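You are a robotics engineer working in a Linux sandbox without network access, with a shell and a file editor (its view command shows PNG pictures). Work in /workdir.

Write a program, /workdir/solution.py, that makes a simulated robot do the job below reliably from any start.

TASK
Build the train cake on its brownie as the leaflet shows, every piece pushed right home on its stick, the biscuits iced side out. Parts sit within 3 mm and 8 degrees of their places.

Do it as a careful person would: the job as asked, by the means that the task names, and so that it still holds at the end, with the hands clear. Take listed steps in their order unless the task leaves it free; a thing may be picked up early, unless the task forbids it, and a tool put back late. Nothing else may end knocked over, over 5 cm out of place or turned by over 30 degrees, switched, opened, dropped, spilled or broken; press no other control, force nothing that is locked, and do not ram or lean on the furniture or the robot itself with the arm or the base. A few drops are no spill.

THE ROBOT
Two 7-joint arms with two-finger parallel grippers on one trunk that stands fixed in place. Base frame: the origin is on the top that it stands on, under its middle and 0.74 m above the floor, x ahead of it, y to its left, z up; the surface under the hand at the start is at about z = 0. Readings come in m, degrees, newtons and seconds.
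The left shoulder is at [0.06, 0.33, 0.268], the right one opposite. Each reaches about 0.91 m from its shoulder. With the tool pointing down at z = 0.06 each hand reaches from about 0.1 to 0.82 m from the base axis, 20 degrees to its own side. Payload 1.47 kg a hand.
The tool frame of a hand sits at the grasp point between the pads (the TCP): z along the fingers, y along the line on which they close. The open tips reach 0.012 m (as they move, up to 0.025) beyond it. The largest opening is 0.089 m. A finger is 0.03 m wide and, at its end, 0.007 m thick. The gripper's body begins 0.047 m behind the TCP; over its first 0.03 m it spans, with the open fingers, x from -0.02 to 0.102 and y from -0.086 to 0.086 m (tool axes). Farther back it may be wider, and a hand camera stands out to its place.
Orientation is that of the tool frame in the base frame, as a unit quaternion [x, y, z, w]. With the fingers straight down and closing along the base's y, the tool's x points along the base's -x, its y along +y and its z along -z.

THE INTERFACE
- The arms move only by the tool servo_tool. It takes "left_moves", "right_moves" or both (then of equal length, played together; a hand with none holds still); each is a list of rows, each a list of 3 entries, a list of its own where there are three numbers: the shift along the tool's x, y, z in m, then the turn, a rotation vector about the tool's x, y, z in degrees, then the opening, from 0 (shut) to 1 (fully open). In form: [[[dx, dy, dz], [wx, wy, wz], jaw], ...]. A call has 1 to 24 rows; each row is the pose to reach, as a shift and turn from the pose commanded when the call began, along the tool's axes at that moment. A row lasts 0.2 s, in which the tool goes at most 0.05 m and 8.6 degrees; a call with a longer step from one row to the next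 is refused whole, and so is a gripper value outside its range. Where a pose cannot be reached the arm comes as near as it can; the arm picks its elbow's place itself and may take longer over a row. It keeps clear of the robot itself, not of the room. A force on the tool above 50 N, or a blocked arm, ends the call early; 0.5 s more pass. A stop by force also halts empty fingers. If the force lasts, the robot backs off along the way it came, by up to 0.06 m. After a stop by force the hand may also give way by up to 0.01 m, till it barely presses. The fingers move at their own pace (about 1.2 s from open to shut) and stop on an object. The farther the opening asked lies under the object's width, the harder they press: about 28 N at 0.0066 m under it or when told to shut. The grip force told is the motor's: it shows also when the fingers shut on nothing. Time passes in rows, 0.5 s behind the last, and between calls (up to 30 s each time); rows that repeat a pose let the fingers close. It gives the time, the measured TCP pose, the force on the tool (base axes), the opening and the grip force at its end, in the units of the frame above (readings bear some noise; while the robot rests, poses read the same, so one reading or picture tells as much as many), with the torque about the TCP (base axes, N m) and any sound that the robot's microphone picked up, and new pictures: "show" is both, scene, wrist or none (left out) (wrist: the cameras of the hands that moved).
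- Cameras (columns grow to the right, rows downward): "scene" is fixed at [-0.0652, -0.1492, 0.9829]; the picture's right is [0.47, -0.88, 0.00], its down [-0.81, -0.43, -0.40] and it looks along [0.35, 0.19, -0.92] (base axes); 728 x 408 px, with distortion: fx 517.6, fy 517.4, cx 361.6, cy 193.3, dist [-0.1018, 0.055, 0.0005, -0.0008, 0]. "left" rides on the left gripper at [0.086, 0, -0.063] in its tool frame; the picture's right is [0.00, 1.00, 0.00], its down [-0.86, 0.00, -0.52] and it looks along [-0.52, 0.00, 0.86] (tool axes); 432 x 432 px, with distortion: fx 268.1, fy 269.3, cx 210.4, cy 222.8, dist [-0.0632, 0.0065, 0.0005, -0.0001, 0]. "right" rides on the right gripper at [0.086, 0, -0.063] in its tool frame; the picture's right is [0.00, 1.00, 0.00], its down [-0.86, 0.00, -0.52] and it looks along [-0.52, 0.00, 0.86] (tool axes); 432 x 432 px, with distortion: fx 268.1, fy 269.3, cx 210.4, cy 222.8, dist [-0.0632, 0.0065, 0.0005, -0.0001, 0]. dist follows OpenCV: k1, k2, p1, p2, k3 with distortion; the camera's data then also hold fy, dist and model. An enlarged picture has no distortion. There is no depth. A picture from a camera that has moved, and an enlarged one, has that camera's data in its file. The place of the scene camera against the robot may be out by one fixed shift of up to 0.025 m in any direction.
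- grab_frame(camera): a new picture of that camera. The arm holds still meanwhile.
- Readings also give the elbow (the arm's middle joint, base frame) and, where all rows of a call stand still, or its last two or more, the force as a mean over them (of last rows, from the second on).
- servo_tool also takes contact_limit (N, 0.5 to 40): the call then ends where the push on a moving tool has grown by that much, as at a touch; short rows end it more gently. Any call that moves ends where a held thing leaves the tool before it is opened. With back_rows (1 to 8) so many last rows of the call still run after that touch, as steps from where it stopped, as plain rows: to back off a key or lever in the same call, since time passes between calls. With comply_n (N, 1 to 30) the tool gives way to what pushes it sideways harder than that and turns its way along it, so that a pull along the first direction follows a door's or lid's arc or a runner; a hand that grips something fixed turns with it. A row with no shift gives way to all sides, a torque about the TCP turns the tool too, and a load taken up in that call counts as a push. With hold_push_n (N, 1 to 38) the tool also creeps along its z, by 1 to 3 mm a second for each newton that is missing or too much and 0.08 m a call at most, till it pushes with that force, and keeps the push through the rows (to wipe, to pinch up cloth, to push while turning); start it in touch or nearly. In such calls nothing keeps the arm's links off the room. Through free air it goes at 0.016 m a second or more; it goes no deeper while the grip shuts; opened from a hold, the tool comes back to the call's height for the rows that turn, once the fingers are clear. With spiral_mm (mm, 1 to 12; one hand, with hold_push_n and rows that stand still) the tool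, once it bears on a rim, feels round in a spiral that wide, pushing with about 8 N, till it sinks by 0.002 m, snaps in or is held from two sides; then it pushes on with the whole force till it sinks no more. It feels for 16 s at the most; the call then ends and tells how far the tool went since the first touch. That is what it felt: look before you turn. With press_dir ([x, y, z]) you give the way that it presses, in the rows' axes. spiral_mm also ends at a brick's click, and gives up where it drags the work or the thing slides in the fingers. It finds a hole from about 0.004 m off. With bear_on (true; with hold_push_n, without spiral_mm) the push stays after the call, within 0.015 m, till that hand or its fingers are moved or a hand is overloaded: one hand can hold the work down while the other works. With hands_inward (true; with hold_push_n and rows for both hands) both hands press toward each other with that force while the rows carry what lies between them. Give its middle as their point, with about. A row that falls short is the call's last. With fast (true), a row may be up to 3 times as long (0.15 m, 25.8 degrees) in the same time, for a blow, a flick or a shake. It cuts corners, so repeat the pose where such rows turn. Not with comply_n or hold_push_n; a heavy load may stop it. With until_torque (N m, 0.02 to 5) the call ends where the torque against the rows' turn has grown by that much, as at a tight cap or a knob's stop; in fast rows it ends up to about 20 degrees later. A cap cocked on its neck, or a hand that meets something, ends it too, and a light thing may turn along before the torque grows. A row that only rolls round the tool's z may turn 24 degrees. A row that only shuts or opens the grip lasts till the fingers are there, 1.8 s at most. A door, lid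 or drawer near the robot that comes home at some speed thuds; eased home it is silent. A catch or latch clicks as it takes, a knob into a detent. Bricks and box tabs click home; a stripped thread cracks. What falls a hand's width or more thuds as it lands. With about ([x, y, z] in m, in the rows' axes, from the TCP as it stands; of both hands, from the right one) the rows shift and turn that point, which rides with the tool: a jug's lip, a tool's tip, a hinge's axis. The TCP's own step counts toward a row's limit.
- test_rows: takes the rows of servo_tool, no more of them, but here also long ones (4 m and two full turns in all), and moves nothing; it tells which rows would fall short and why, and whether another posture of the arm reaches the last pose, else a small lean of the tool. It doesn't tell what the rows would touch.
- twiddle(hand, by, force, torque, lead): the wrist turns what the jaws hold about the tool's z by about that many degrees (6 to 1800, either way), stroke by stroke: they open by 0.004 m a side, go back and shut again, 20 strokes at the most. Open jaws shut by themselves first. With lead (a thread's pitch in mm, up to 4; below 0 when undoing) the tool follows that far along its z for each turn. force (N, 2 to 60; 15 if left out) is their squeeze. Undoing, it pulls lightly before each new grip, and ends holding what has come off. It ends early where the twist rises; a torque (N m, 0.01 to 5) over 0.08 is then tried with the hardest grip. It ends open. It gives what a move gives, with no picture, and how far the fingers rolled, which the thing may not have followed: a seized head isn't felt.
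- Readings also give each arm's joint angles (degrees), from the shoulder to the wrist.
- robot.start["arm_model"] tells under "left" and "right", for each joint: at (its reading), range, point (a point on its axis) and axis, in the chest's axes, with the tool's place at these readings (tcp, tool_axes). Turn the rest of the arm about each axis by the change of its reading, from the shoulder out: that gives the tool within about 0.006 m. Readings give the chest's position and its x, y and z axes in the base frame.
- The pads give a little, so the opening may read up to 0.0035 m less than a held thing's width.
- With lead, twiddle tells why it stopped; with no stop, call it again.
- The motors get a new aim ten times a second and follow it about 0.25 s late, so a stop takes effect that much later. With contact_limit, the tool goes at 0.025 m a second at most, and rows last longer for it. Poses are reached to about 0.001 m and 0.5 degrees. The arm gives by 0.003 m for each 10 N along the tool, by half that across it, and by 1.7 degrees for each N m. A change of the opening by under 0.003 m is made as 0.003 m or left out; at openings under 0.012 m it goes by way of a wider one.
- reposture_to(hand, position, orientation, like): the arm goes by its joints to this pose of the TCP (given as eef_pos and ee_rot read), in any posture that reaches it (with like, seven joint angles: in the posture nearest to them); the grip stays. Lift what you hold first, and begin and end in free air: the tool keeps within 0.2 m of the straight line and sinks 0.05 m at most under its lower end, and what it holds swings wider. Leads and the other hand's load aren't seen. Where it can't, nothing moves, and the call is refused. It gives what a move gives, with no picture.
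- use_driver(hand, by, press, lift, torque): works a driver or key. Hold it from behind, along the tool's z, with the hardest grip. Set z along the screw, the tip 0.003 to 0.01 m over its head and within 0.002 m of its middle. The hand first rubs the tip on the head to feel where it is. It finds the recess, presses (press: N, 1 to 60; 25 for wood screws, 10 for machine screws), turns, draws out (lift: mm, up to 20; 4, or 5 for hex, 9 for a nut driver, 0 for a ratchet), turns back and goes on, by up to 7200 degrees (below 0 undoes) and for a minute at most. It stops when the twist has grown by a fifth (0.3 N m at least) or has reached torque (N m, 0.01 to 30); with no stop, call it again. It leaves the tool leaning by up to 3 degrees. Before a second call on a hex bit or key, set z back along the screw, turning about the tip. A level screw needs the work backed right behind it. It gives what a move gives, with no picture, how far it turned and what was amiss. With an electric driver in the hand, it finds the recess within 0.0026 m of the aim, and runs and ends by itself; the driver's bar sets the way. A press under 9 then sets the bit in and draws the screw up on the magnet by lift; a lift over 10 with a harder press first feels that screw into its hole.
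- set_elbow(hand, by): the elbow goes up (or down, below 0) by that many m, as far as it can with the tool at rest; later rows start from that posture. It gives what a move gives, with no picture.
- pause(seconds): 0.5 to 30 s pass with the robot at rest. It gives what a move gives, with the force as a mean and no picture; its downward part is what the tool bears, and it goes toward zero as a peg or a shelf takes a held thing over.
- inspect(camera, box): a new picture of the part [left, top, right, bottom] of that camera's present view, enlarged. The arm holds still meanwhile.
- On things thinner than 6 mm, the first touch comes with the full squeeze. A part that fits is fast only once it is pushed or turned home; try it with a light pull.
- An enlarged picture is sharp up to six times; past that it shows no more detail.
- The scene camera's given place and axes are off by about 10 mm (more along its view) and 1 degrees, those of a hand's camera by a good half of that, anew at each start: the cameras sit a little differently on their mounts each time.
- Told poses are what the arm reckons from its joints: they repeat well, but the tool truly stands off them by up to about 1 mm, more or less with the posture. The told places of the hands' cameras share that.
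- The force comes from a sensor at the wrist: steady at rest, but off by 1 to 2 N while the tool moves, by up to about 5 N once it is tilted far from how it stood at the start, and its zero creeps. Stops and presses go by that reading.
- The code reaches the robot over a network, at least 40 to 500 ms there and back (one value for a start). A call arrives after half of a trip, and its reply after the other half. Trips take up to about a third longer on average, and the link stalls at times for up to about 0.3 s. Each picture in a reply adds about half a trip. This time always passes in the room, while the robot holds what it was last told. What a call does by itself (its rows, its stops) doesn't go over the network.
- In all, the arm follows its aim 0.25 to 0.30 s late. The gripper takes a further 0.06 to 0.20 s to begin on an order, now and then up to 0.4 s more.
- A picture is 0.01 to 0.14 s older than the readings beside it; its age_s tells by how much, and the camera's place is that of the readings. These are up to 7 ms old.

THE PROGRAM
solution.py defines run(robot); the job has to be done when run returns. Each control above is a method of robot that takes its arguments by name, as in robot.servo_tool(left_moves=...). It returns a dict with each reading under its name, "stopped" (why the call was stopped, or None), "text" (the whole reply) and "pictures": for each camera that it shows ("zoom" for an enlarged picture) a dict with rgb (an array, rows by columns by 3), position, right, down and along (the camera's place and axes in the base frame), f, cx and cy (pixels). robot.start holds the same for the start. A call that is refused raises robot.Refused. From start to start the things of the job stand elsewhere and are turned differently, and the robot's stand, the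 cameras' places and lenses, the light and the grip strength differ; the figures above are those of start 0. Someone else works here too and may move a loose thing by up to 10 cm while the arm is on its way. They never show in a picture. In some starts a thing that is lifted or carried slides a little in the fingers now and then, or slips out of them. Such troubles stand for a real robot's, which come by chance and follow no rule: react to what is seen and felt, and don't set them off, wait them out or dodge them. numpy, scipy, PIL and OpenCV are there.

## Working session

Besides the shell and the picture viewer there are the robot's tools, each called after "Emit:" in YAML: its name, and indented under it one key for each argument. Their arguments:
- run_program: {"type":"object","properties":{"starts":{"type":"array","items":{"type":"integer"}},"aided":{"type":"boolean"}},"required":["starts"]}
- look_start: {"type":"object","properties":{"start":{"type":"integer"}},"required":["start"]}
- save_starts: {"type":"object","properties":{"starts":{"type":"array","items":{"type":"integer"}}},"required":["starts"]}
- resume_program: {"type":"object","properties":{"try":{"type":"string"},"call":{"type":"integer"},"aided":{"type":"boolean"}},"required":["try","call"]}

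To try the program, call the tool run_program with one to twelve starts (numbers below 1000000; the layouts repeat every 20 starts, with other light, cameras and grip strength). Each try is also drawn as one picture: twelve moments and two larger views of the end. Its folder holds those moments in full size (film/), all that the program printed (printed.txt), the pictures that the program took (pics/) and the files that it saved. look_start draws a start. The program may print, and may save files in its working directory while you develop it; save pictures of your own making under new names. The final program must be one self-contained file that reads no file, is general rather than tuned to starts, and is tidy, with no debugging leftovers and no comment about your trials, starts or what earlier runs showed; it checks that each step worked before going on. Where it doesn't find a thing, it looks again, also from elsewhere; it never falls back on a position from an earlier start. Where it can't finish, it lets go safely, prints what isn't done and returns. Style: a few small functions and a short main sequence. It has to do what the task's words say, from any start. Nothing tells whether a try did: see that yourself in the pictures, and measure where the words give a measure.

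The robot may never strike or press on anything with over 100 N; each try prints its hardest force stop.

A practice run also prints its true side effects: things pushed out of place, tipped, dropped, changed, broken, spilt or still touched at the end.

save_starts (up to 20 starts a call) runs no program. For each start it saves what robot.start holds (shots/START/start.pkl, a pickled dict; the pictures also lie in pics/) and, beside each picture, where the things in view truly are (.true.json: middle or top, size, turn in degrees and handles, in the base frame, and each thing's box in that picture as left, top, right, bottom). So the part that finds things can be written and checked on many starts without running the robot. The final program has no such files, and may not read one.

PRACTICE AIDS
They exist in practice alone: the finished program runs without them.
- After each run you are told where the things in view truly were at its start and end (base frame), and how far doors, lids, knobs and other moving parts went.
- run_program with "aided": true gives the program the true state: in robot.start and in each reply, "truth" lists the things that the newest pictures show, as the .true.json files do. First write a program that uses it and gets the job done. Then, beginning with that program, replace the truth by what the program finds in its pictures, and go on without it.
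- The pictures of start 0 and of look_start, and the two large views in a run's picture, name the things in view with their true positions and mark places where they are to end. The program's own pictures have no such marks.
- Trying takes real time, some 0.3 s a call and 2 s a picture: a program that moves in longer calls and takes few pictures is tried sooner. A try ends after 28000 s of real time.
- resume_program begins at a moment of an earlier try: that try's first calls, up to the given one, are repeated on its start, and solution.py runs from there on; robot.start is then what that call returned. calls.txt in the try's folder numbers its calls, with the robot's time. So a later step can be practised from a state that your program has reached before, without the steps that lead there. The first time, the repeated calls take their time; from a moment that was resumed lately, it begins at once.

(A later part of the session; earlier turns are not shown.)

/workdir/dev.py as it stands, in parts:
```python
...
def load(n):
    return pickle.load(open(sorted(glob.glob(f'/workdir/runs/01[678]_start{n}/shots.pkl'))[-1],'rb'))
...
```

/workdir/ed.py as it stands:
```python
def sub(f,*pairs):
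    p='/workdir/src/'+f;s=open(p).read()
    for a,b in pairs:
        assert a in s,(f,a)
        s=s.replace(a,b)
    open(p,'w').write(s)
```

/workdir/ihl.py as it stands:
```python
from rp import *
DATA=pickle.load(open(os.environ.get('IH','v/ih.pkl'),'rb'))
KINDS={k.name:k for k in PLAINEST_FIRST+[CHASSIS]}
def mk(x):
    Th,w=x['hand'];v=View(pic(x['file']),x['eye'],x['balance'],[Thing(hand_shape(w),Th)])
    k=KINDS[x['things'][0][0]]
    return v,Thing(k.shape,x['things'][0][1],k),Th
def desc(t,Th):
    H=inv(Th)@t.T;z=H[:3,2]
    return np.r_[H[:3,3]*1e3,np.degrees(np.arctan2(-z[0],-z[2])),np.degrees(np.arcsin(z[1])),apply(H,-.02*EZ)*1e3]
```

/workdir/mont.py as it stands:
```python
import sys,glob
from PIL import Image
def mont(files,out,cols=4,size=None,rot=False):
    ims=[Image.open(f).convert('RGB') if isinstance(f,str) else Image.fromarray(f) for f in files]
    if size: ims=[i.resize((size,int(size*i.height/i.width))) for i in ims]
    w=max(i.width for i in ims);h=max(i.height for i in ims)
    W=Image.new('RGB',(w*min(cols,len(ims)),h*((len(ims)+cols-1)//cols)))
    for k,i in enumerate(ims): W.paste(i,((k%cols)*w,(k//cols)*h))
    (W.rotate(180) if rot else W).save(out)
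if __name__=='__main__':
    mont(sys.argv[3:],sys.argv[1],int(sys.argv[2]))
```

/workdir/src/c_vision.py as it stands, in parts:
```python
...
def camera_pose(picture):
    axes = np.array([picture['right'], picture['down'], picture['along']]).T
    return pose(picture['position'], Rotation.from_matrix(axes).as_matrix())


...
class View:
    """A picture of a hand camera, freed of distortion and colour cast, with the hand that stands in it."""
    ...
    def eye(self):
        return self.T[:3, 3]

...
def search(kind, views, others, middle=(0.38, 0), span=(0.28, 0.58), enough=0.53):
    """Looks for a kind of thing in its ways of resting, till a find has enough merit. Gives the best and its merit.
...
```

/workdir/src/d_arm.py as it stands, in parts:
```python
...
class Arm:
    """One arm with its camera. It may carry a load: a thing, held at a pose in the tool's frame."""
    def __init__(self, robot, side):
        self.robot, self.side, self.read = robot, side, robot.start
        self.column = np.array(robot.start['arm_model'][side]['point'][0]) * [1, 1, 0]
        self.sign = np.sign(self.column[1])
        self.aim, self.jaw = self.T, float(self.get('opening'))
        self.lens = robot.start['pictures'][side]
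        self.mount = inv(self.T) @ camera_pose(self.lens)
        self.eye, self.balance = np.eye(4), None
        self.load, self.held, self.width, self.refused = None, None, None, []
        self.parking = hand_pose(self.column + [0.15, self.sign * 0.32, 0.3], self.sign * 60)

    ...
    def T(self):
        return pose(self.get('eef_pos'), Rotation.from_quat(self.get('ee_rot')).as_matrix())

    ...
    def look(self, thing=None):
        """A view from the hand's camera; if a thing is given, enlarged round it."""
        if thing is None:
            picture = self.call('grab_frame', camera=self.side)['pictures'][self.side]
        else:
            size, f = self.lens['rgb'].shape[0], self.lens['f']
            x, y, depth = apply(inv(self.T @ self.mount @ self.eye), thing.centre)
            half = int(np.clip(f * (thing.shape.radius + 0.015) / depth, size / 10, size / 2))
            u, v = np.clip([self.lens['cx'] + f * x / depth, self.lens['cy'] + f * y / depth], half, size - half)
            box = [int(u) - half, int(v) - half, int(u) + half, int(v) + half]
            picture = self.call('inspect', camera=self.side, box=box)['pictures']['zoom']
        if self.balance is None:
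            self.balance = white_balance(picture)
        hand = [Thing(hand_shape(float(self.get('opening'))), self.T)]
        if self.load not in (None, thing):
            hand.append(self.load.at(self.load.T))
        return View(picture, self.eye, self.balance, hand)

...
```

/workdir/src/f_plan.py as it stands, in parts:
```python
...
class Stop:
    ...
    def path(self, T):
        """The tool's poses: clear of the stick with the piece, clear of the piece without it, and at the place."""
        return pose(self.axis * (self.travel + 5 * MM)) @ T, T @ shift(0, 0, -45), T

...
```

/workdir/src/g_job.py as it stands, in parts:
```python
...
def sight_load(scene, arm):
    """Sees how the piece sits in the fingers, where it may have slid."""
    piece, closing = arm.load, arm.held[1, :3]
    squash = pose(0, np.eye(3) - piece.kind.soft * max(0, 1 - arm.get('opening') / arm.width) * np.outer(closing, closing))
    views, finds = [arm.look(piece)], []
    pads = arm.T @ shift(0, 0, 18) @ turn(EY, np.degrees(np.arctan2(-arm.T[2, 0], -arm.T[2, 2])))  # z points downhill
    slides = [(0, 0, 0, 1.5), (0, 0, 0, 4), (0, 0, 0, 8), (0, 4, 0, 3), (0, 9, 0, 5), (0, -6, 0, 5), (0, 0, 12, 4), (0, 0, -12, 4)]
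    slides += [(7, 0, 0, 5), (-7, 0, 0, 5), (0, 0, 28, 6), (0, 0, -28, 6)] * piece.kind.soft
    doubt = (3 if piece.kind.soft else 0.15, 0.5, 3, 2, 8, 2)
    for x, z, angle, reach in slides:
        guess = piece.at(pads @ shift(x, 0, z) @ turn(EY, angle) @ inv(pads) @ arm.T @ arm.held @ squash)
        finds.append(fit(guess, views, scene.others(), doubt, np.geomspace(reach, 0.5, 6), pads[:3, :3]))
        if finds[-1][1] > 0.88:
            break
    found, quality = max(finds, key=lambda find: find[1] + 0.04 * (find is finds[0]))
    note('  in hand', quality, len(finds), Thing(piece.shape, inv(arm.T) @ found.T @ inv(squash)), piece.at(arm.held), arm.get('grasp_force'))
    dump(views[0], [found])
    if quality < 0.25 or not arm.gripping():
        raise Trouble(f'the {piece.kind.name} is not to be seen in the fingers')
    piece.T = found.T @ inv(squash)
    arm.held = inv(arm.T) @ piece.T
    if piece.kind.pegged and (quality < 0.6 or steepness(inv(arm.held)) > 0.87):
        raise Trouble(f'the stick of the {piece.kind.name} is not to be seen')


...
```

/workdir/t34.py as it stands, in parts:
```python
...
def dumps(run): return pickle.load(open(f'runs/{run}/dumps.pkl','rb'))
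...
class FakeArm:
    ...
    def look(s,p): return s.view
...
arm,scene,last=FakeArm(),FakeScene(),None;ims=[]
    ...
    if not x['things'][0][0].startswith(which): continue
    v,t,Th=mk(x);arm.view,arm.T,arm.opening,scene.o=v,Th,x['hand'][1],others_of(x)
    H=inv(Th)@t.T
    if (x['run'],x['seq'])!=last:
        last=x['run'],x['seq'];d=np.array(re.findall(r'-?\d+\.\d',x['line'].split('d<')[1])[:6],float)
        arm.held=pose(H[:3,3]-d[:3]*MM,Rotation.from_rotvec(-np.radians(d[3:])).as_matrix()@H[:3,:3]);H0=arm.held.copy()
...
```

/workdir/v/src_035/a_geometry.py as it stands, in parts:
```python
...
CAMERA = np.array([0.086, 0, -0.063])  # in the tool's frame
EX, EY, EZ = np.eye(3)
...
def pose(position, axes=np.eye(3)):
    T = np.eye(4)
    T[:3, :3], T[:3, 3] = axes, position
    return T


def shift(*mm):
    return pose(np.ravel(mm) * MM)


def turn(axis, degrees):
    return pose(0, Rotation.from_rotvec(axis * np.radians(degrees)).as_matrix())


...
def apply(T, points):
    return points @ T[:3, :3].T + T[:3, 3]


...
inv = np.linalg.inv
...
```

```bash
cd /workdir && export OMP_NUM_THREADS=1 OPENBLAS_NUM_THREADS=1 && python - <<'EOF'
from ed import sub
sub('d_arm.py',("""        self.mount = inv(self.T) @ camera_pose(self.lens)
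""","""        self.bias = self.lens['position'] - apply(self.T, CAMERA)  # of the camera's told place against the tool's
        self.mount = pose(CAMERA, (inv(self.T) @ camera_pose(self.lens))[:3, :3])
"""),("return View(picture, self.eye, self.balance, hand)","return View(dict(picture, position=picture['position'] - self.bias), self.eye, self.balance, hand)"))
s=open('t34.py').read()
s=s.replace("""    v,t,Th=mk(x);""","""    v,t,Th=mk(x)
    if x['run']<'037':
        b=np.mean([y['told'][:3,3]-apply(y['hand'][0],CAMERA) for y in dumps(x['run']).values() if np.allclose(y['eye'],x['eye'])],0);v.T=pose(-b)@v.T;t.T=pose(-b)@t.T
    """)
open('t34.py','w').write(s)
EOF
python - <<'EOF'
import sys;sys.path.insert(0,'/workdir')
from dev import *
B=[]
for n in range(20):
    st=pickle.load(open(f'/workdir/shots/{n}/start.pkl','rb'))
    class R: start=st
    B.append(np.r_[Arm(R,'left').bias,Arm(R,'right').bias]*1e3)
print(type(st['pictures']['left']['position']),np.mean(B,0),np.std(B,0),np.abs(B).max(0))
EOF
IH=v/ihall.pkl TH=1.6 python t34.py ring
```

```text
<class 'numpy.ndarray'> [-0.14 -0.07  1.03 -0.12 -0.07 -0.54] [0.66 0.86 0.18 0.72 0.71 0.61] [1.25 1.3  1.4  1.7  1.4  3.1 ]
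034_start31  g -1 |   12 0.91  0.0 -1.6  -2 (-0.8 -0.8) |   13 0.95  0.0 -1.3  -1 ( 1.1 -2.2) |   14 0.98 -0.0 -1.0  -1 ( 1.4 -2.2)
034_start31  g  0 |   15 0.90 -0.0 -1.3  -3 (-0.6 -0.8) |   16 0.96 -0.0 -1.3  -1 ( 1.0 -2.1) |   17 0.97 -0.0 -1.2  -1 ( 1.1 -2.0)
034_start33  g  0 |  102 0.81  0.0  0.1  -0 (-0.7  0.9) |  103 0.89  0.1  1.0  -1 (-0.0  1.1) |  104 0.93  0.1  0.9   0 ( 1.5 -0.1)
034_start34  g  7 |  137 0.86  0.2  1.4   6 ( 0.7  1.0) |  138 0.92  0.1  0.8   6 ( 0.7  0.4) |  139 0.94  0.1  0.8   6 ( 0.7  0.4)
034_start34  g  0 |  140 0.76 -0.0 -0.0   0 ( 1.2 -1.4) |  141 0.92  0.2 -1.8   0 ( 1.0 -2.6) |  142 0.90  0.2 -1.9  -0 ( 0.5 -2.1)
034_start35  g 16 |  196 0.97 -0.1 -0.4  -0 (-0.5 -0.1) |  197 0.90  0.0  0.2  -0 (-1.8  1.9) |  198 0.92 -0.0 -0.1  -1 (-1.7  1.4)
034_start35  g -0 |  199 0.85  0.0 -0.1  -0 ( 0.0 -0.1) |  200 0.77 -0.0  0.5  -0 ( 0.9 -1.0) |  201 0.98  0.0  0.4  -0 ( 1.4 -0.9)
034_start36  g  3 |  234 0.74  0.0  0.2   1 ( 0.3  0.0) |  235 0.93  0.0  0.1   2 (-0.3  0.6) | 236 lost
034_start36  g 16 |  240 0.94  0.1  0.5   0 ( 0.1  0.5) |  241 0.91  0.2  0.7   0 ( 1.2 -0.1) |  242 0.89  0.1  0.3  -0 ( 0.6 -0.0)
034_start37  g  1 |  276 0.86  0.0  1.0   1 (-0.7  1.4) |  277 0.97  0.0  0.5   1 (-1.6  1.5) |  278 0.92  0.0  0.8   0 (-1.2  1.6)
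034_start37  g -1 |  279 0.65 -0.0  0.1  -1 (-0.2  0.2) |  280 0.82 -0.0  0.4  -1 (-0.7  1.1) |  281 0.87 -0.0  0.3  -0 (-1.0  0.9)
034_start39  g  1 |  360 0.81  0.0  0.8   0 (-1.5  2.2) |  361 0.86  0.0  0.6   0 (-1.6  1.7) |  362 0.95  0.0  0.5   0 (-0.4  0.8)
034_start46  g -0 |  408 0.93  0.0  0.5  -0 ( 0.5  0.1) |  409 0.94  0.0  0.2  -0 ( 0.6 -0.4) |  410 0.97  0.0  0.5  -0 ( 1.0 -0.4)
034_start46  g -0 |  411 0.87  0.0  0.7   0 ( 0.9 -0.1) |  412 0.92  0.0  0.4  -0 ( 0.3  0.2) | 413 lost
034_start48  g  0 |  451 0.87  0.0  0.6   0 ( 0.5  0.2) |  452 0.92  0.0  0.4  -0 ( 1.4 -0.7) |  453 0.94  0.0  0.2  -1 ( 0.7 -0.3)
034_start48  g -0 |  454 0.91 -0.0  0.1  -0 (-0.2  0.3) |  455 0.94 -0.0 -0.8  -0 ( 0.7 -1.5) |  456 0.94  0.0 -1.1  -0 ( 0.6 -1.5)
034_start49  g 16 |  497 0.89 -0.1 -0.4   0 (-0.1 -0.4) |  498 0.96 -0.1 -0.5   0 (-0.5 -0.4) |  499 0.89 -0.1 -0.5  -0 (-1.1  0.3)
034_start49  g 18 |  500 0.96  0.4  1.2   1 ( 1.9 -0.7) |  501 0.90  0.3  0.8   0 ( 1.4 -0.4) |  502 0.87  0.1  0.3  -0 ( 1.1 -0.6)
035_start41  g -0 |  579 0.89 -0.0  0.2   0 (-0.2  0.4) |  580 0.95 -0.0  0.1  -0 ( 0.8 -0.6) |  581 0.96  0.0 -0.1  -1 (-3.6  2.2)
035_start43  g  0 |  652 0.82  0.0 -0.2  -1 ( 0.2 -0.3) |  653 0.85  0.0 -0.1   0 ( 1.0 -1.0) |  654 0.94  0.0 -0.0  -0 ( 1.0 -0.9)
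035_start43  g  3 |  655 0.74 -0.0 -0.4   2 ( 0.1 -0.5) |  656 0.78 -0.0  0.0   4 ( 0.8 -0.7) |  657 0.81 -0.0  0.0   5 ( 4.4 -3.3)
035_start44  g  9 |  693 0.95  0.2  1.0   6 (-0.7  2.1) |  694 0.93  0.2  1.2   7 (-0.9  2.5) |  695 0.95  0.2  1.5   9 (-1.2  2.6)
035_start47  g -2 |  731 0.84  0.0 -0.1  -2 (-0.5  0.4) |  732 0.81 -0.0 -0.1  -2 (-4.2  2.3) |  733 0.92  0.0 -0.3  -3 (-3.5  1.8)
035_start54  g  1 |  767 0.79  0.0  0.4  -1 ( 0.0  0.4) |  768 0.95  0.0  0.1  -1 (-0.9  0.7) |  769 0.96  0.0 -0.1  -1 (-0.5  0.3)
035_start54  g  6 |  770 0.71  0.1  0.4   2 (-0.6  1.2) |  771 0.83  0.1  0.6   6 (-0.0  0.7) |  772 0.89  0.1  0.7   5 ( 0.1  0.7)
035_start57  g  1 |  829 0.76  0.0  0.4  -0 (-1.4  2.0) |  830 0.92  0.0  1.7  -1 (-1.1  2.7) |  831 0.94  0.0  1.4  -1 (-1.4  2.6)
035_start65  g -1 |  871 0.78 -0.0  0.2  -1 ( 0.0  0.2) |  872 0.85 -0.0  0.7  -1 (-2.6  2.4) |  873 0.93 -0.0  0.4  -1 (-2.0  1.7)
035_start68  g 16 |  909 0.82  0.2  0.8  -1 ( 0.0  1.0) |  910 0.88  0.1  0.2  -2 (-0.4  0.6) |  911 0.67  0.2  0.5   0 (-4.4  3.1)
035_start69  g  3 |  949 0.71  0.7 -0.7   6 ( 0.5 -0.8) |  950 0.93  0.7 -1.6   4 ( 0.9 -2.1) |  951 0.97  0.7 -1.3   3 ( 1.1 -1.6)
52 seqs; jump percentiles 50/80/95 new [0.4  0.68 1.18] old [0.78 1.36 2.61]
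```

```bash
cd /workdir && export OMP_NUM_THREADS=1 OPENBLAS_NUM_THREADS=1 && python - <<'EOF'
import sys;sys.path.insert(0,'/workdir')
from dev import *
for n in range(20):
    st=pickle.load(open(f'/workdir/shots/{n}/start.pkl','rb'))
    class R: start=st
    print(n,Arm(R,'left').bias*1e3,Arm(R,'right').bias*1e3,st['right_eef_pos'],st['right_ee_rot'],st['left_eef_pos'])
EOF
grep -n "grab_frame\|inspect" lib0.py lib1.py lib2.py dev_collect.py | head; ls runs/035_start41/pics | head -5; cat runs/035_start41/pics/$(ls runs/035_start41/pics | grep zoom.json | head -1)
```

```text
0 [-0.7  -0.97  0.9 ] [-1.1  -0.37 -0.1 ] [0.3945, -0.2409, 0.272] [0.0, 1.0, 0.001, 0.0] [0.4536, 0.0915, 0.2669]
1 [-1.   0.2  0.8] [-0.7  0.7 -0.2] [0.3613, -0.4538, 0.3629] [0.0, 1.0, 0.0, 0.0] [0.4614, -0.0402, 0.2331]
2 [0.63 0.7  1.27] [ 0.6   0.23 -0.5 ] [0.3406, -0.3137, 0.3405] [0.001, 1.0, 0.0, 0.0] [0.39, 0.0377, 0.3303]
3 [-1.25  0.33  0.96] [-0.8  0.6 -0.4] [0.3459, -0.1845, 0.3535] [0.0, 1.0, 0.0, 0.0] [0.3739, 0.1147, 0.3291]
4 [-0.67  1.2   1.07] [-0.53  0.93 -0.57] [0.3961, -0.3947, 0.2787] [0.001, 1.0, 0.0, -0.001] [0.4626, 0.0139, 0.2807]
5 [ 0.5 -0.8  1. ] [-0.2  -0.63 -0.4 ] [0.443, -0.3177, 0.2911] [0.0, 1.0, -0.001, 0.0] [0.3876, 0.0538, 0.2909]
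6 [ 0.9 -0.1  0.7] [ 0.4 -0.6 -0.1] [0.3507, -0.1744, 0.3285] [0.0, 1.0, 0.0, 0.0] [0.4271, 0.1775, 0.305]
7 [0.2 0.9 1.2] [ 0.27  0.7  -0.67] [0.3539, -0.167, 0.3521] [0.0, 1.0, 0.0, -0.001] [0.3767, 0.1069, 0.3492]
8 [0.3 0.8 1. ] [ 0.8  0.4 -0.6] [0.441, -0.4648, 0.2831] [0.0, 1.0, 0.0, 0.0] [0.4577, -0.0677, 0.2329]
9 [-1.1   0.03  1.2 ] [-1.2   0.07 -0.3 ] [0.4031, -0.2274, 0.3244] [0.0, 1.0, -0.001, 0.0] [0.4387, 0.1466, 0.2564]
10 [ 0.43 -0.83  0.87] [-0.07 -0.7  -0.13] [0.3705, -0.5277, 0.284] [0.0, 1.0, 0.0, 0.001] [0.4624, -0.0295, 0.2872]
11 [-0.1  -0.97  1.2 ] [-0.25 -1.4  -0.46] [0.3654, -0.1408, 0.3247] [0.0, 1.0, 0.0, 0.002] [0.4054, 0.2235, 0.332]
12 [-0.6 -1.3  0.9] [-0.5 -0.7 -0.4] [0.1903, -0.7088, 0.2622] [0.0, 1.0, 0.0, 0.0] [0.4616, -0.0364, 0.2332]
13 [0.7  0.85 1.2 ] [ 0.7  0.4 -0.4] [0.3694, -0.2789, 0.3317] [0.0, 1.0, 0.0, 0.0] [0.462, 0.0147, 0.3529]
14 [0.1 1.3 0.8] [-0.   0.9 -0.3] [0.3678, -0.2812, 0.3471] [0.0, 1.0, 0.0, 0.0] [0.3807, 0.0911, 0.3098]
15 [-0.4  0.9  1.1] [ 1.7   0.93 -3.1 ] [0.3727, -0.1216, 0.3409] [0.001, 1.0, 0.0, 0.0] [0.3938, 0.2437, 0.3023]
16 [-0.8  -0.77  1.  ] [-0.93 -0.73 -0.67] [0.504, -0.4317, 0.2889] [-0.001, 1.0, 0.0, -0.001] [0.3828, 0.0809, 0.2946]
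17 [-0.8 -1.1  1.4] [-0.9 -0.7 -0.6] [0.4132, -0.3382, 0.2792] [0.0, 1.0, 0.0, 0.0] [0.4629, 0.0099, 0.347]
18 [ 0.5 -1.1  1.2] [ 0.03 -0.7  -0.53] [0.3825, -0.5145, 0.3289] [0.0, 1.0, 0.0, 0.001] [0.4947, -0.0112, 0.2614]
19 [ 0.3 -0.6  0.8] [ 0.3 -0.7 -0.4] [0.3986, -0.235, 0.3219] [0.0, 1.0, 0.0, 0.0] [0.3734, 0.1182, 0.3257]
lib0.py:57:        if target is None: pic=s.r.grab_frame(camera=h)['pictures'][h]
lib0.py:62:            pic=s.r.inspect(camera=h,box=[int(max(0,u-w)),int(max(0,v-w)),int(min(432,u+w)),int(min(432,v+w))])['pictures']['zoom']
lib1.py:60:        if target is None: pic=s.robot.grab_frame(camera=s.side)['pictures'][s.side]
lib1.py:65:            pic=s.robot.inspect(camera=s.side,box=[int(max(0,u-w)),int(max(0,v-w)),int(min(432,u+w)),int(min(432,v+w))])['pictures']['zoom']
lib2.py:60:        if target is None: pic=s.robot.grab_frame(camera=s.side)['pictures'][s.side]
lib2.py:65:            pic=s.robot.inspect(camera=s.side,box=[int(max(0,u-w)),int(max(0,v-w)),int(min(432,u+w)),int(min(432,v+w))])['pictures']['zoom']
dev_collect.py:8:    pic=arm.robot.grab_frame(camera=arm.side)['pictures'][arm.side] if box is None else arm.robot.inspect(camera=arm.side,box=box)['pictures']['zoom']
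000_left.json
000_left.png
000_right.json
000_right.png
000_scene.json
{"position": [0.1534, -0.0154, 0.2399], "right": [-0.6445, 0.7646, -0.0007], "down": [0.4983, 0.4206, 0.7581], "along": [0.58, 0.4883, -0.6521], "f": 1118.6, "cx": 209.0, "cy": 497.3, "age_s": 0.023}
```

```bash
cd /workdir && export OMP_NUM_THREADS=1 OPENBLAS_NUM_THREADS=1 && python - <<'EOF'
from ed import sub
sub('d_arm.py',("""        self.bias = self.lens['position'] - apply(self.T, CAMERA)  # of the camera's told place against the tool's
""",""),("""        self.eye, self.balance = np.eye(4), None
""","""        self.eye, self.balance, self.biases = np.eye(4), None, []
"""),("""        return View(dict(picture, position=picture['position'] - self.bias), self.eye, self.balance, hand)
""","""        self.biases.append(picture['position'] - apply(self.T, CAMERA))  # the camera's told place against the tool's
        picture = dict(picture, position=picture['position'] - np.median(self.biases, axis=0))
        return View(picture, self.eye, self.balance, hand)
"""))
EOF
for k in small large choc roof; do echo == $k; IH=v/ihall.pkl TH=2.0 python t34.py $k; done
```

```text
== small
034_start31  g -0 |    0 0.92  0.0  0.4   0 ( 0.2  0.2) |    1 0.88  0.0 -1.2   1 ( 0.6 -1.7) |    2 0.86  0.1 -0.7   1 ( 0.8 -1.5)
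034_start37  g  0 |  264 0.92 -0.0  0.1  -0 (-0.3  0.3) |  265 0.91 -0.1 -3.6   0 (-0.6 -3.1) |  266 0.82 -0.1 -3.5   1 (-0.9 -3.2)
035_start40  g -0 |  532 0.96 -0.0 -0.0  -0 (-0.3  0.2) |  533 0.89 -0.1 -0.3  -0 (-0.5  0.2) |  534 0.86 -1.6  1.5   2 (-0.4  0.3)
035_start43  g  0 |  640 0.92  0.0 -0.4   0 ( 0.4 -0.8) |  641 0.92  0.0 -0.5   1 (-0.7  0.3) |  642 0.72  0.0 -0.6  -0 (-0.4 -0.2)
035_start47  g -0 |  716 0.94  0.0  0.3   1 ( 0.2  0.1) |  717 0.88  0.0  0.2   1 (-0.0  0.3) |  718 0.61  0.0  0.2   1 (-1.7  1.6)
035_start55  g -0 |  785 0.91 -0.0 -0.3   0 (-0.2 -0.1) |  786 0.87 -0.0 -0.6  -0 (-0.7 -0.0) |  787 0.83 -0.0 -0.3   1 (-2.9  1.2)
035_start65  g  0 |  862 0.91 -1.5  1.4   1 (-0.6  0.5) |  863 0.90 -1.5  1.0   1 (-0.7  0.2) |  864 0.75 -1.5  0.9   1 (-1.6  0.9)
035_start68  g -0 |  894 0.93  0.0 -3.0  -0 ( 0.1 -3.1) |  895 0.90  0.0 -3.2   0 ( 0.0 -3.2) |  896 0.89  0.0 -3.0   0 (-0.0 -3.0)
48 seqs; jump percentiles 50/80/95 new [0.39 0.82 1.28] old [0.54 0.93 1.57]
== large
034_start34  g-14 |  128 0.95  0.3 -1.3  -0 (-0.3 -0.8) |  129 0.89  0.4 -2.0  -1 (-0.6 -1.1) |  130 0.89  0.2 -1.7  -1 (-0.3 -1.2)
034_start48  g  0 |  448 0.91  0.0 -0.3   1 ( 0.1 -0.4) |  449 0.89  0.1  2.0   0 ( 0.5  1.5) |  450 0.94  0.1  2.2   0 ( 0.4  1.8)
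035_start43  g-15 |  643 0.95  0.3 -1.0  -0 ( 0.6 -1.2) |  644 0.87  0.2 -0.5   0 ( 0.8 -1.0) |  645 0.87  0.4 -0.9   0 ( 0.7 -1.3)
48 seqs; jump percentiles 50/80/95 new [0.4  0.77 1.34] old [0.5  0.82 1.25]
== choc
034_start33  g  1 |  108 0.94 -0.0 -0.1  -0 (-1.3  1.4) |  109 0.93 -0.0  0.2   0 (-1.2  1.7) |  110 0.91 -0.1  0.1  -0 (-1.4  1.7)
034_start46  g -0 |  421 0.87 -0.0 -0.8  -1 (-1.5  0.4) |  422 0.89 -0.0 -0.8  -1 (-1.9  0.7) |  423 0.99 -0.0 -0.2   1 (-2.3  0.7)
035_start42  g -1 |  623 0.87 -0.0  0.4  -1 (-1.6  1.8) |  624 0.89 -0.1  0.4  -0 (-1.4  1.6) |  625 0.84 -0.1  0.5   1 (-1.8  1.4)
035_start54  g  0 |  776 0.84 -1.7  1.0   1 (-1.8  1.1) |  777 0.79 -1.7  1.1   2 (-1.3  0.7) |  778 0.94 -1.7  0.6   1 (-1.8  0.6)
035_start65  g -0 |  877 0.90 -0.0 -0.7  -0 (-1.6  0.7) |  878 0.88 -0.0 -0.4  -0 (-1.6  1.0) |  879 0.93 -0.0 -0.0   2 (-1.3  0.5)
24 seqs; jump percentiles 50/80/95 new [0.47 0.79 1.18] old [0.52 1.34 1.91]
== roof
035_start43  g -1 |  667 0.77  0.0 -0.1  -0 (-0.5  0.4) |  668 0.82 -0.0  0.3  -1 (-0.5  0.7) |  669 0.81 -0.1  0.0  -1 (-0.5  0.4)
035_start44  g -0 |  705 0.85 -0.1  0.4  -1 (-1.4  1.0) |  706 0.88 -0.2  0.3  -1 (-1.8  0.8) |  707 0.91 -0.3  0.5  -1 (-1.6  1.0)
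27 seqs; jump percentiles 50/80/95 new [0.41 0.86 1.38] old [0.45 1.18 1.62]
```

```bash
cd /workdir && python - <<'EOF'
import glob,re,numpy as np
for f in sorted(glob.glob('runs/0[23]*_start*/log.txt')):
    step='';k=0;lean=''
    for l in open(f):
        t=l[5:].strip()
        if t.startswith('====='): step=' '.join(t.split()[1:-2])
        if t.startswith('grip'): k=0
        if t.startswith('plan'): lean=' '.join(re.findall(r'az -?\d+ lean \d+ to -?\d+',t))
        if t.startswith('in hand'):
            k+=1
            m=re.search(r'(\d\.\d+).*d<\[([^\]]*)\] \[([^\]]*)\]',t)
            if not m: continue
            q=float(m[1]);d=np.array(m[2].split(),float)
            if q>.6 and np.hypot(d[0],d[2])>2.6 and step not in('dome','funnel'):
                print(f[5:-8],step,k,q,d,m[3],lean)
EOF
```

```text
024_start1 boiler 1 0.85 [-3.1  0.4  7.9] 0.4 15.0 -0.2 az -120 lean 15 to 60 az 0 lean 15 to 180
024_start1 boiler door 3 0.88 [ 2.2 -0.1 -1.4] -0.0 2.0 -0.4 az 1 lean 1 to 14
024_start10 rear left wheel 1 0.92 [-1.2 -0.1  2.6] -0.0 1.0 -0.9 az 3 lean 30 to 92 az 88 lean 30 to -2
024_start10 cab 2 0.89 [-1.  -0.3  4.3] -0.0 -0.0 -0.3 az 89 lean 0 to -131
024_start10 roof 2 0.94 [-0.7 -0.7  2.8] -0.4 0.4 -0.3 az 89 lean 1 to -107
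024_start2 right buffer 1 0.76 [ 4.4  0.  -2.6] -0.0 2.7 0.0 az 1 lean 2 to 1 az -178 lean 0 to -178
024_start3 boiler 1 0.82 [ 1. -0.  8.] 0.6 -0.6 0.2 az 177 lean 0 to -51 az 6 lean 0 to -7
024_start3 boiler door 2 0.92 [2.2 0.6 3.2] -0.0 -2.8 0.2 az -174 lean 1 to -174
024_start4 front left wheel 2 0.9 [ 0.9  0.8 -5. ] 0.0 -0.6 0.2 az 90 lean 1 to 90
024_start5 boiler 1 0.87 [ 0.4 -0.1  2.9] -0.3 -0.5 -0.0 az -76 lean 0 to -168 az 179 lean 0 to 48
024_start5 boiler 2 0.81 [-0.9 -0.3  3.7] -0.1 0.1 -0.1 az 179 lean 1 to 57
024_start7 boiler 1 0.8 [-3.   0.   6.7] -0.0 14.9 0.1 az 67 lean 15 to -113 az -1 lean 15 to 178
024_start9 boiler 2 0.83 [ 1.5 -0.7  3. ] -1.3 0.0 -0.4 az 174 lean 0 to 48
025_start12 front right wheel 2 0.89 [ 0.5 -0.7 -8.7] 0.0 0.8 0.1 az -102 lean 0 to 102
034_start34 boiler 2 0.81 [ 0.8 -0.8  3.7] 0.1 0.1 -0.2 az -180 lean 0 to 98
034_start34 cab 2 0.96 [0.2 0.1 3.6] -0.1 0.2 0.1 az 90 lean 0 to -50
034_start37 front right wheel 2 0.91 [ 0.1  1.2 -3.4] -0.0 0.3 -0.5 az -85 lean 1 to -128
034_start39 left buffer 1 0.79 [-1.5 -0.2  2.2] -0.0 1.7 -0.2 az 1 lean 1 to 1 az 177 lean 0 to 177
034_start46 boiler 1 0.83 [-0.4 -0.2  2.9] -0.1 14.5 0.1 az -66 lean 15 to 112 az 2 lean 15 to -178
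034_start48 boiler 1 0.78 [1.6 0.4 5.6] 1.7 0.1 -0.2 az -5 lean 1 to 74 az 179 lean 0 to -97
034_start48 boiler 2 0.8 [-2.6 -0.3  0.3] 1.3 -0.2 -0.1 az 179 lean 2 to -92
035_start41 left buffer 3 0.91 [-4.4 -0.4  2.9] 0.0 -1.9 -0.3 az -180 lean 0 to -40
035_start41 boiler 1 0.87 [-0.7 -0.9  4. ] -0.4 13.3 -0.5 az -120 lean 15 to 60 az 1 lean 15 to -179
035_start41 cab 1 0.88 [ 0.2 -0.   5.9] 0.2 0.3 0.2 az 61 lean 0 to 58 az 91 lean 0 to 2
035_start43 left buffer 3 0.86 [ 3.5 -0.1 -2.6] -0.0 1.7 -0.4 az 7 lean 2 to 10
035_start47 left buffer 2 0.88 [-4.7 -0.3  1.9] 0.0 -3.6 -0.3 az -179 lean 2 to 17
035_start47 boiler 1 0.74 [-1.7  1.3  5.1] 0.3 15.1 -0.2 az 68 lean 15 to -112 az 1 lean 15 to -179
035_start47 boiler 2 0.72 [-0.6 -0.4  2.7] -0.3 -0.2 0.1 az 1 lean 0 to 99
035_start54 boiler 1 0.81 [ 2.4 -1.1 -1.6] -0.5 -0.2 0.4 az -6 lean 0 to 63 az 180 lean 0 to 75
035_start57 boiler 1 0.87 [-1.5 -0.8  5.4] -0.1 15.1 0.3 az -12 lean 15 to 168 az 5 lean 15 to -175
035_start65 left buffer 2 0.84 [-4.  -0.4  2.2] 0.0 -1.0 -0.3 az 179 lean 1 to -1
035_start68 front right wheel 1 0.93 [ 0.1  0.1 -3.1] 0.0 -0.1 -0.0 az 4 lean 0 to -176 az -90 lean 0 to -90
035_start68 left buffer 3 0.74 [-4.   0.   2.5] 0.0 -26.0 0.0 az 3 lean 20 to -48
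035_start68 boiler 2 0.83 [ 1.4 -0.3  3.1] 0.2 0.1 -0.0 az 180 lean 1 to 25
035_start69 boiler 1 0.8 [1.8 0.5 3.1] 0.0 -0.5 0.4 az -69 lean 0 to 27 az 172 lean 0 to 89
035_start69 boiler 2 0.84 [-1.  -0.2  2.7] -0.6 0.3 -0.1 az 173 lean 0 to 35
```

```bash
cd /workdir && export OMP_NUM_THREADS=1 OPENBLAS_NUM_THREADS=1 && python - <<'EOF'
from ed import sub
sub('g_job.py',("""    views, finds = [arm.look(piece)], []
    pads = arm.T @ shift(0, 0, 18) @ turn(EY, np.degrees(np.arctan2(-arm.T[2, 0], -arm.T[2, 2])))  # z points downhill
    slides = [(0, 0, 0, 1.5), (0, 0, 0, 4), (0, 0, 0, 8), (0, 4, 0, 3), (0, 9, 0, 5), (0, -6, 0, 5), (0, 0, 12, 4), (0, 0, -12, 4)]
    slides += [(7, 0, 0, 5), (-7, 0, 0, 5), (0, 0, 28, 6), (0, 0, -28, 6)] * piece.kind.soft
    doubt = (3 if piece.kind.soft else 0.15, 0.5, 3, 2, 8, 2)
""","""    views, pads, finds = [arm.look(piece)], arm.T @ shift(0, 0, 18), []
    slides = [(0, 0, 0, 1.5), (0, 0, 0, 4), (0, 0, 0, 8), (0, 4, 0, 3), (0, 9, 0, 5), (0, -6, 0, 5)]
    if piece.kind.soft:
        slides += [(7, 0, 0, 5), (-7, 0, 0, 5)] + [(0, 0, angle, 6 if abs(angle) > 20 else 4) for angle in (12, -12, 28, -28)]
    doubt = (3 if piece.kind.soft else 0.15 + 2 * abs(arm.T[2, 0]), 0.5, 3, 2, 8, 2)
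"""),('''    """Sees how the piece sits in the fingers, where it may have slid."""''',
'''    """Sees how the piece sits in the fingers. A hard one slides along them or downward; a soft one also swivels."""'''))
EOF
for k in ring small large choc roof; do echo == $k; IH=v/ihall.pkl TH=2.3 python t34.py $k; done
```

```text
== ring
034_start31  g -1 |   12 0.91 -0.0 -1.5  -2 (-0.8 -0.8) |   13 0.95 -0.0 -1.3  -1 ( 1.1 -2.2) |   14 0.98 -0.0 -1.0  -1 ( 1.4 -2.2)
034_start31  g  0 |   15 0.90 -0.0 -1.3  -3 (-0.6 -0.8) |   16 0.96 -0.0 -1.3  -1 ( 1.0 -2.1) |   17 0.97 -0.0 -1.2  -1 ( 1.1 -2.0)
034_start34  g  0 |  140 0.75 -0.0 -0.0   0 ( 1.2 -1.4) |  141 0.92  0.0 -1.7  -0 ( 1.0 -2.6) |  142 0.90  0.0 -1.7  -0 ( 0.5 -2.1)
034_start35  g 16 |  196 0.97 -0.2 -0.4  -0 (-0.5 -0.1) |  197 0.90 -0.1  0.3  -0 (-1.8  1.9) |  198 0.92 -0.1 -0.0  -1 (-1.7  1.4)
034_start36  g  3 |  234 0.75  0.0  0.2   1 ( 0.3  0.0) |  235 0.93  0.0  0.1   2 (-0.3  0.6) | 236 lost
034_start39  g  1 |  360 0.80  0.0  0.8   0 (-1.5  2.2) |  361 0.86  0.0  0.6   1 (-1.6  1.7) |  362 0.95  0.0  0.5   0 (-0.4  0.8)
034_start46  g -0 |  408 0.93  0.0  0.5  -0 ( 0.5  0.1) |  409 0.94  0.0  0.2  -0 ( 0.6 -0.4) |  410 0.97  0.0  0.5  -0 ( 1.0 -0.4)
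034_start46  g -0 |  411 0.89  0.0  0.6   0 ( 0.9 -0.1) |  412 0.92  0.0  0.4  -0 ( 0.3  0.2) | 413 lost
034_start49  g 16 |  497 0.89 -0.0 -0.5   0 (-0.1 -0.4) |  498 0.96 -0.0 -0.5   0 (-0.5 -0.4) |  499 0.90  0.0 -0.6  -0 (-1.1  0.3)
035_start41  g -0 |  579 0.89 -0.0  0.2   0 (-0.2  0.4) |  580 0.95 -0.0  0.1  -0 ( 0.8 -0.6) |  581 0.95  0.0 -0.1  -1 (-3.6  2.2)
035_start43  g  3 |  655 0.74  0.0 -0.5   2 ( 0.1 -0.5) |  656 0.77  0.0  0.0   4 ( 0.8 -0.7) |  657 0.81  0.0  0.0   5 ( 4.4 -3.3)
035_start44  g  9 |  693 0.97 -0.0  1.3   6 (-0.7  2.1) |  694 0.92 -0.1  1.6   7 (-0.9  2.5) |  695 0.95 -0.1  1.7   9 (-1.2  2.6)
035_start47  g -2 |  731 0.84 -0.0 -0.1  -2 (-0.5  0.4) |  732 0.80 -0.0 -0.1  -2 (-4.2  2.3) |  733 0.92 -0.0 -0.3  -3 (-3.5  1.8)
035_start57  g  1 |  829 0.76  0.0  0.4  -0 (-1.4  2.0) |  830 0.92  0.0  1.7  -1 (-1.1  2.7) |  831 0.93  0.0  1.4  -1 (-1.4  2.6)
035_start65  g -1 |  871 0.78  0.0  0.2  -1 ( 0.0  0.2) |  872 0.85 -0.0  0.7  -1 (-2.6  2.4) |  873 0.93 -0.0  0.4  -1 (-2.0  1.7)
035_start68  g 16 |  909 0.85 -0.0  1.0  -1 ( 0.0  1.0) |  910 0.88 -0.1  0.4  -2 (-0.4  0.6) |  911 0.69 -0.1  0.7   0 (-4.4  3.1)
035_start69  g  3 |  949 0.66 -0.0 -0.5   1 ( 0.5 -0.8) |  950 0.95 -0.0 -1.1   3 ( 0.9 -2.1) |  951 0.98  0.0 -0.8   3 ( 1.1 -1.6)
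52 seqs; jump percentiles 50/80/95 new [0.4  0.69 1.26] old [0.78 1.36 2.61]
== small
034_start37  g  0 |  264 0.91 -0.0  0.1  -0 (-0.3  0.3) |  265 0.91 -0.1 -3.6  -0 (-0.6 -3.1) |  266 0.84 -0.1 -3.5   1 (-0.9 -3.2)
035_start47  g -0 |  716 0.94  0.0  0.3   1 ( 0.2  0.1) |  717 0.88  0.0  0.2   1 (-0.0  0.3) |  718 0.60  0.0  0.2   0 (-1.7  1.6)
035_start55  g -0 |  785 0.91 -0.0 -0.3   0 (-0.2 -0.1) |  786 0.87 -0.0 -0.6  -0 (-0.7 -0.0) |  787 0.83 -0.0 -0.3   1 (-2.9  1.2)
035_start68  g -0 |  894 0.94  0.0 -3.0  -0 ( 0.1 -3.1) |  895 0.91  0.0 -3.2   0 ( 0.0 -3.2) |  896 0.89  0.0 -3.0   0 (-0.0 -3.0)
48 seqs; jump percentiles 50/80/95 new [0.39 0.81 1.09] old [0.54 0.93 1.57]
== large
035_start43  g-15 |  643 0.96  0.5 -1.1  -0 ( 0.6 -1.2) |  644 0.88  0.7 -1.0  -0 ( 0.8 -1.0) |  645 0.88  0.7 -1.3  -0 ( 0.7 -1.3)
48 seqs; jump percentiles 50/80/95 new [0.38 0.72 1.24] old [0.5  0.82 1.25]
== choc
034_start46  g -0 |  421 0.87 -0.0 -0.8  -1 (-1.5  0.4) |  422 0.92 -0.1 -0.8  -1 (-1.9  0.7) |  423 0.99 -0.1 -0.2   1 (-2.3  0.7)
035_start42  g -1 |  623 0.88 -0.0  0.4  -1 (-1.6  1.8) |  624 0.90 -0.1  0.4  -0 (-1.4  1.6) |  625 0.83 -0.1  0.5   1 (-1.8  1.4)
24 seqs; jump percentiles 50/80/95 new [0.47 0.75 1.16] old [0.52 1.34 1.91]
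== roof
035_start44  g -0 |  705 0.92 -0.2  0.4  -1 (-1.4  1.0) |  706 0.87 -0.3  0.2  -1 (-1.8  0.8) |  707 0.92 -0.5  0.5  -1 (-1.6  1.0)
27 seqs; jump percentiles 50/80/95 new [0.41 0.77 1.12] old [0.45 1.18 1.62]
```

```bash
cd /workdir && export OMP_NUM_THREADS=1 && grep -n -B8 -A6 "in hand 0\.[0-2]" runs/034_start36/log.txt runs/034_start46/log.txt | cut -c 10-200 | head -70; IH=v/ihall.pkl python - <<'EOF'
from ihl import *
for i in (236,413): print(DATA[i]['run'],DATA[i]['n'],DATA[i]['line'])
EOF
```

```text
start36/log.txt-190- 754   in hand 0.79 12 @[-12.1 -0.2 21.1] d<[0.3 -0.2 -0.0] [-0.0 1.3 -0.1]> 16.60
start36/log.txt-191-     (d034)
start36/log.txt-192- 754 plan left 1.21 grasp 0 strain [0.4] crowd [0.8] checks 7 <[168.7 -4.3 58.1] az -176 lean 1 to -158>
start36/log.txt-193- 764   confirm brownie 0.71 @[271.4 -18.0 70.0] d<[-1.5 -0.1 2.7] [-0.2 -0.5 0.0]>
start36/log.txt-194- 768   in hand 0.94 2 @[-13.9 0.4 21.4] d<[-1.8 0.5 0.3] [0.0 2.6 0.4]> 15.80
start36/log.txt-195-     (d035)
start36/log.txt-196- 769   base 0.59 @[272.1 -17.6 68.7] d<[-1.1 0.4 1.5] [-0.2 -0.2 -0.0]>
start36/log.txt-197-     (d036)
start36/log.txt:198: 774   in hand 0.09 12 @[-11.1 0.4 26.9] d<[2.8 -0.0 5.5] [0.0 27.8 0.0]> 16.00
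start36/log.txt-199-     (d037)
start36/log.txt-200- 774 TROUBLE the ring sweet is not to be seen in the fingers
start36/log.txt-201- 775 plan left 0.08 grasp 0 strain [0.1] crowd [0.0] checks 3 <[284.4 420.2 37.6] az 91 lean 3 to 95>
start36/log.txt-202- 794     out 9 push -0.20 side [-0.1 -0.5 0.0] g 16.60 [0.1 -0.3 0.7]
start36/log.txt-203- 795     out 6 push 0.10 side [0.2 0.0 0.0] g 15.70 [0.1 -0.6 0.8]
start36/log.txt-204- 796     out 3 push -0.30 side [0.2 -0.1 0.0] g 16.00 [0.1 -0.5 0.4]

start46/log.txt-225- 819   in hand 0.81 1 @[-11.6 0.4 21.4] d<[0.9 0.4 -0.1] [-0.0 -0.5 0.1]> 24.30
start46/log.txt-226-     (d042)
start46/log.txt-227- 820 plan right 1.67 grasp 0 strain [0.5] crowd [1.2] checks 8 <[152.0 -4.8 58.7] az -178 lean 0 to -17>
start46/log.txt-228- 830   confirm brownie 0.72 @[253.4 19.6 68.3] d<[-0.5 -1.0 -0.0] [-0.4 0.2 -0.2]>
start46/log.txt-229- 834   in hand 0.90 1 @[-12.0 -0.5 21.4] d<[-0.5 -0.9 0.1] [-0.0 0.6 -0.2]> 23.90
start46/log.txt-230-     (d043)
start46/log.txt-231- 835   base 0.58 @[254.3 19.5 67.9] d<[0.7 -1.1 -0.4] [-0.4 -0.0 -0.1]>
start46/log.txt-232-     (d044)
start46/log.txt:233: 840   in hand 0.00 12 @[-11.9 -0.5 21.7] d<[0.2 0.0 0.2] [-0.0 -0.2 0.0]> 24.40
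start46/log.txt-234-     (d045)
start46/log.txt-235- 840 TROUBLE the ring sweet is not to be seen in the fingers
start46/log.txt-236- 842 plan right 0.07 grasp 0 strain [0.1] crowd [0.0] checks 3 <[284.5 -422.1 38.4] az -90 lean 0 to -75>
start46/log.txt-237- 862     out 9 push 0.10 side [-0.2 0.1 0.0] g 24.60 [1.6 0.3 0.1]
start46/log.txt-238- 864     out 6 push 0.10 side [-0.1 -0.1 0.0] g 24.50 [1.8 0.4 0.2]
start46/log.txt-239- 865     out 3 push 0.00 side [0.0 -0.1 0.0] g 24.40 [1.9 0.3 0.5]
034_start36 37  774   in hand 0.09 12 @[-11.1 0.4 26.9] d<[2.8 -0.0 5.5] [0.0 27.8 0.0]> 16.00
034_start46 45  840   in hand 0.00 12 @[-11.9 -0.5 21.7] d<[0.2 0.0 0.2] [-0.0 -0.2 0.0]> 24.40
```

```bash
cd /workdir && python - <<'EOF'
import cv2,numpy as np
ims=[cv2.resize(cv2.imread(f'runs/{r}/d{i:03d}.jpg'),(500,500)) for r,i in (('034_start36',35),('034_start36',37),('034_start46',43),('034_start46',45),('035_start68',0),) if i]
cv2.imwrite('v/m.jpg',np.hstack(ims))
EOF
grep -n "035_start68" -c /dev/null; sed -n '/===== left buffer/,/===== boiler /p' runs/035_start68/log.txt | cut -c1-170 | grep -v "confirm\| out " | head -30
```

```text
0
 830 ===== left buffer 453.90 390.90
 843       flips 0.72 0.00
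 843   recheck ring sweet 0.72 @[196.6 -398.4 35.3] d<[1.6 1.7 0.9] [-0.6 -9.8 -1.6]>
 852 no plan 2 1854
 860 plan right 4.54 grasp 2.21 strain [0.4 0.7] crowd [1.0 0.2] checks 244 <[193.1 -398.2 58.0] az -4 lean 16 to -4> <[151.2 -111.3 59.9] az 4 lean 21 to -45>
     (d041)
 871   grip 4.50 21.10 15.90
 875   in hand 0.85 12 @[9.6 0.0 22.2] d<[-0.0 0.0 1.0] [-0.1 -1.4 -0.2]> 16.40
     (d042)
 876 no plan 1 12
 876 plan right 0.75 grasp 0 strain [0.6] crowd [0.1] checks 5 <[150.9 -111.5 61.0] az 3 lean 20 to -48>
 887   in hand 0.92 9 @[9.2 -0.0 21.8] d<[-0.4 -0.0 -0.4] [0.0 2.9 -0.1]> 16.50
     (d043)
 888   base 0.95 @[255.8 -84.8 67.9] d<[-0.1 0.2 -1.4] [-0.2 0.2 -0.1]>
     (d044)
 893   in hand 0.74 12 @[5.2 0.0 24.3] d<[-4.0 0.0 2.5] [0.0 -26.0 0.0]> 16.30
     (d045)
 894   base 0.91 @[255.8 -84.3 68.0] d<[-0.0 0.5 0.1] [-0.0 -0.0 0.3]>
     (d046)
 895 TROUBLE the arm fell short
 897 plan right 0.44 grasp 0 strain [0.4] crowd [0.0] checks 3 <[455.1 -420.9 40.1] az -90 lean 9 to 88>
 920   felt to -1.50
 935       flips 0.43 0.00
 935       flips 0.47 0.00
 936       flips 0.47 0.00
 936       flips 0.66 0.00
 936   recheck ring sweet 0.66 @[453.9 -441.8 10.3] d<[-0.5 -11.3 1.7] [-0.6 -0.1 2.2]>
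 941 plan right 4.61 grasp 2.77 strain [0.3 0.1] crowd [0.7 0.8] checks 448 <[453.5 -429.7 28.2] az -88 lean 0 to 92> <[152.7 -105.0 54.9] az -0 lean 0 to 180>
     (d047)
 951   grip 4.50 21.10 16.80
```

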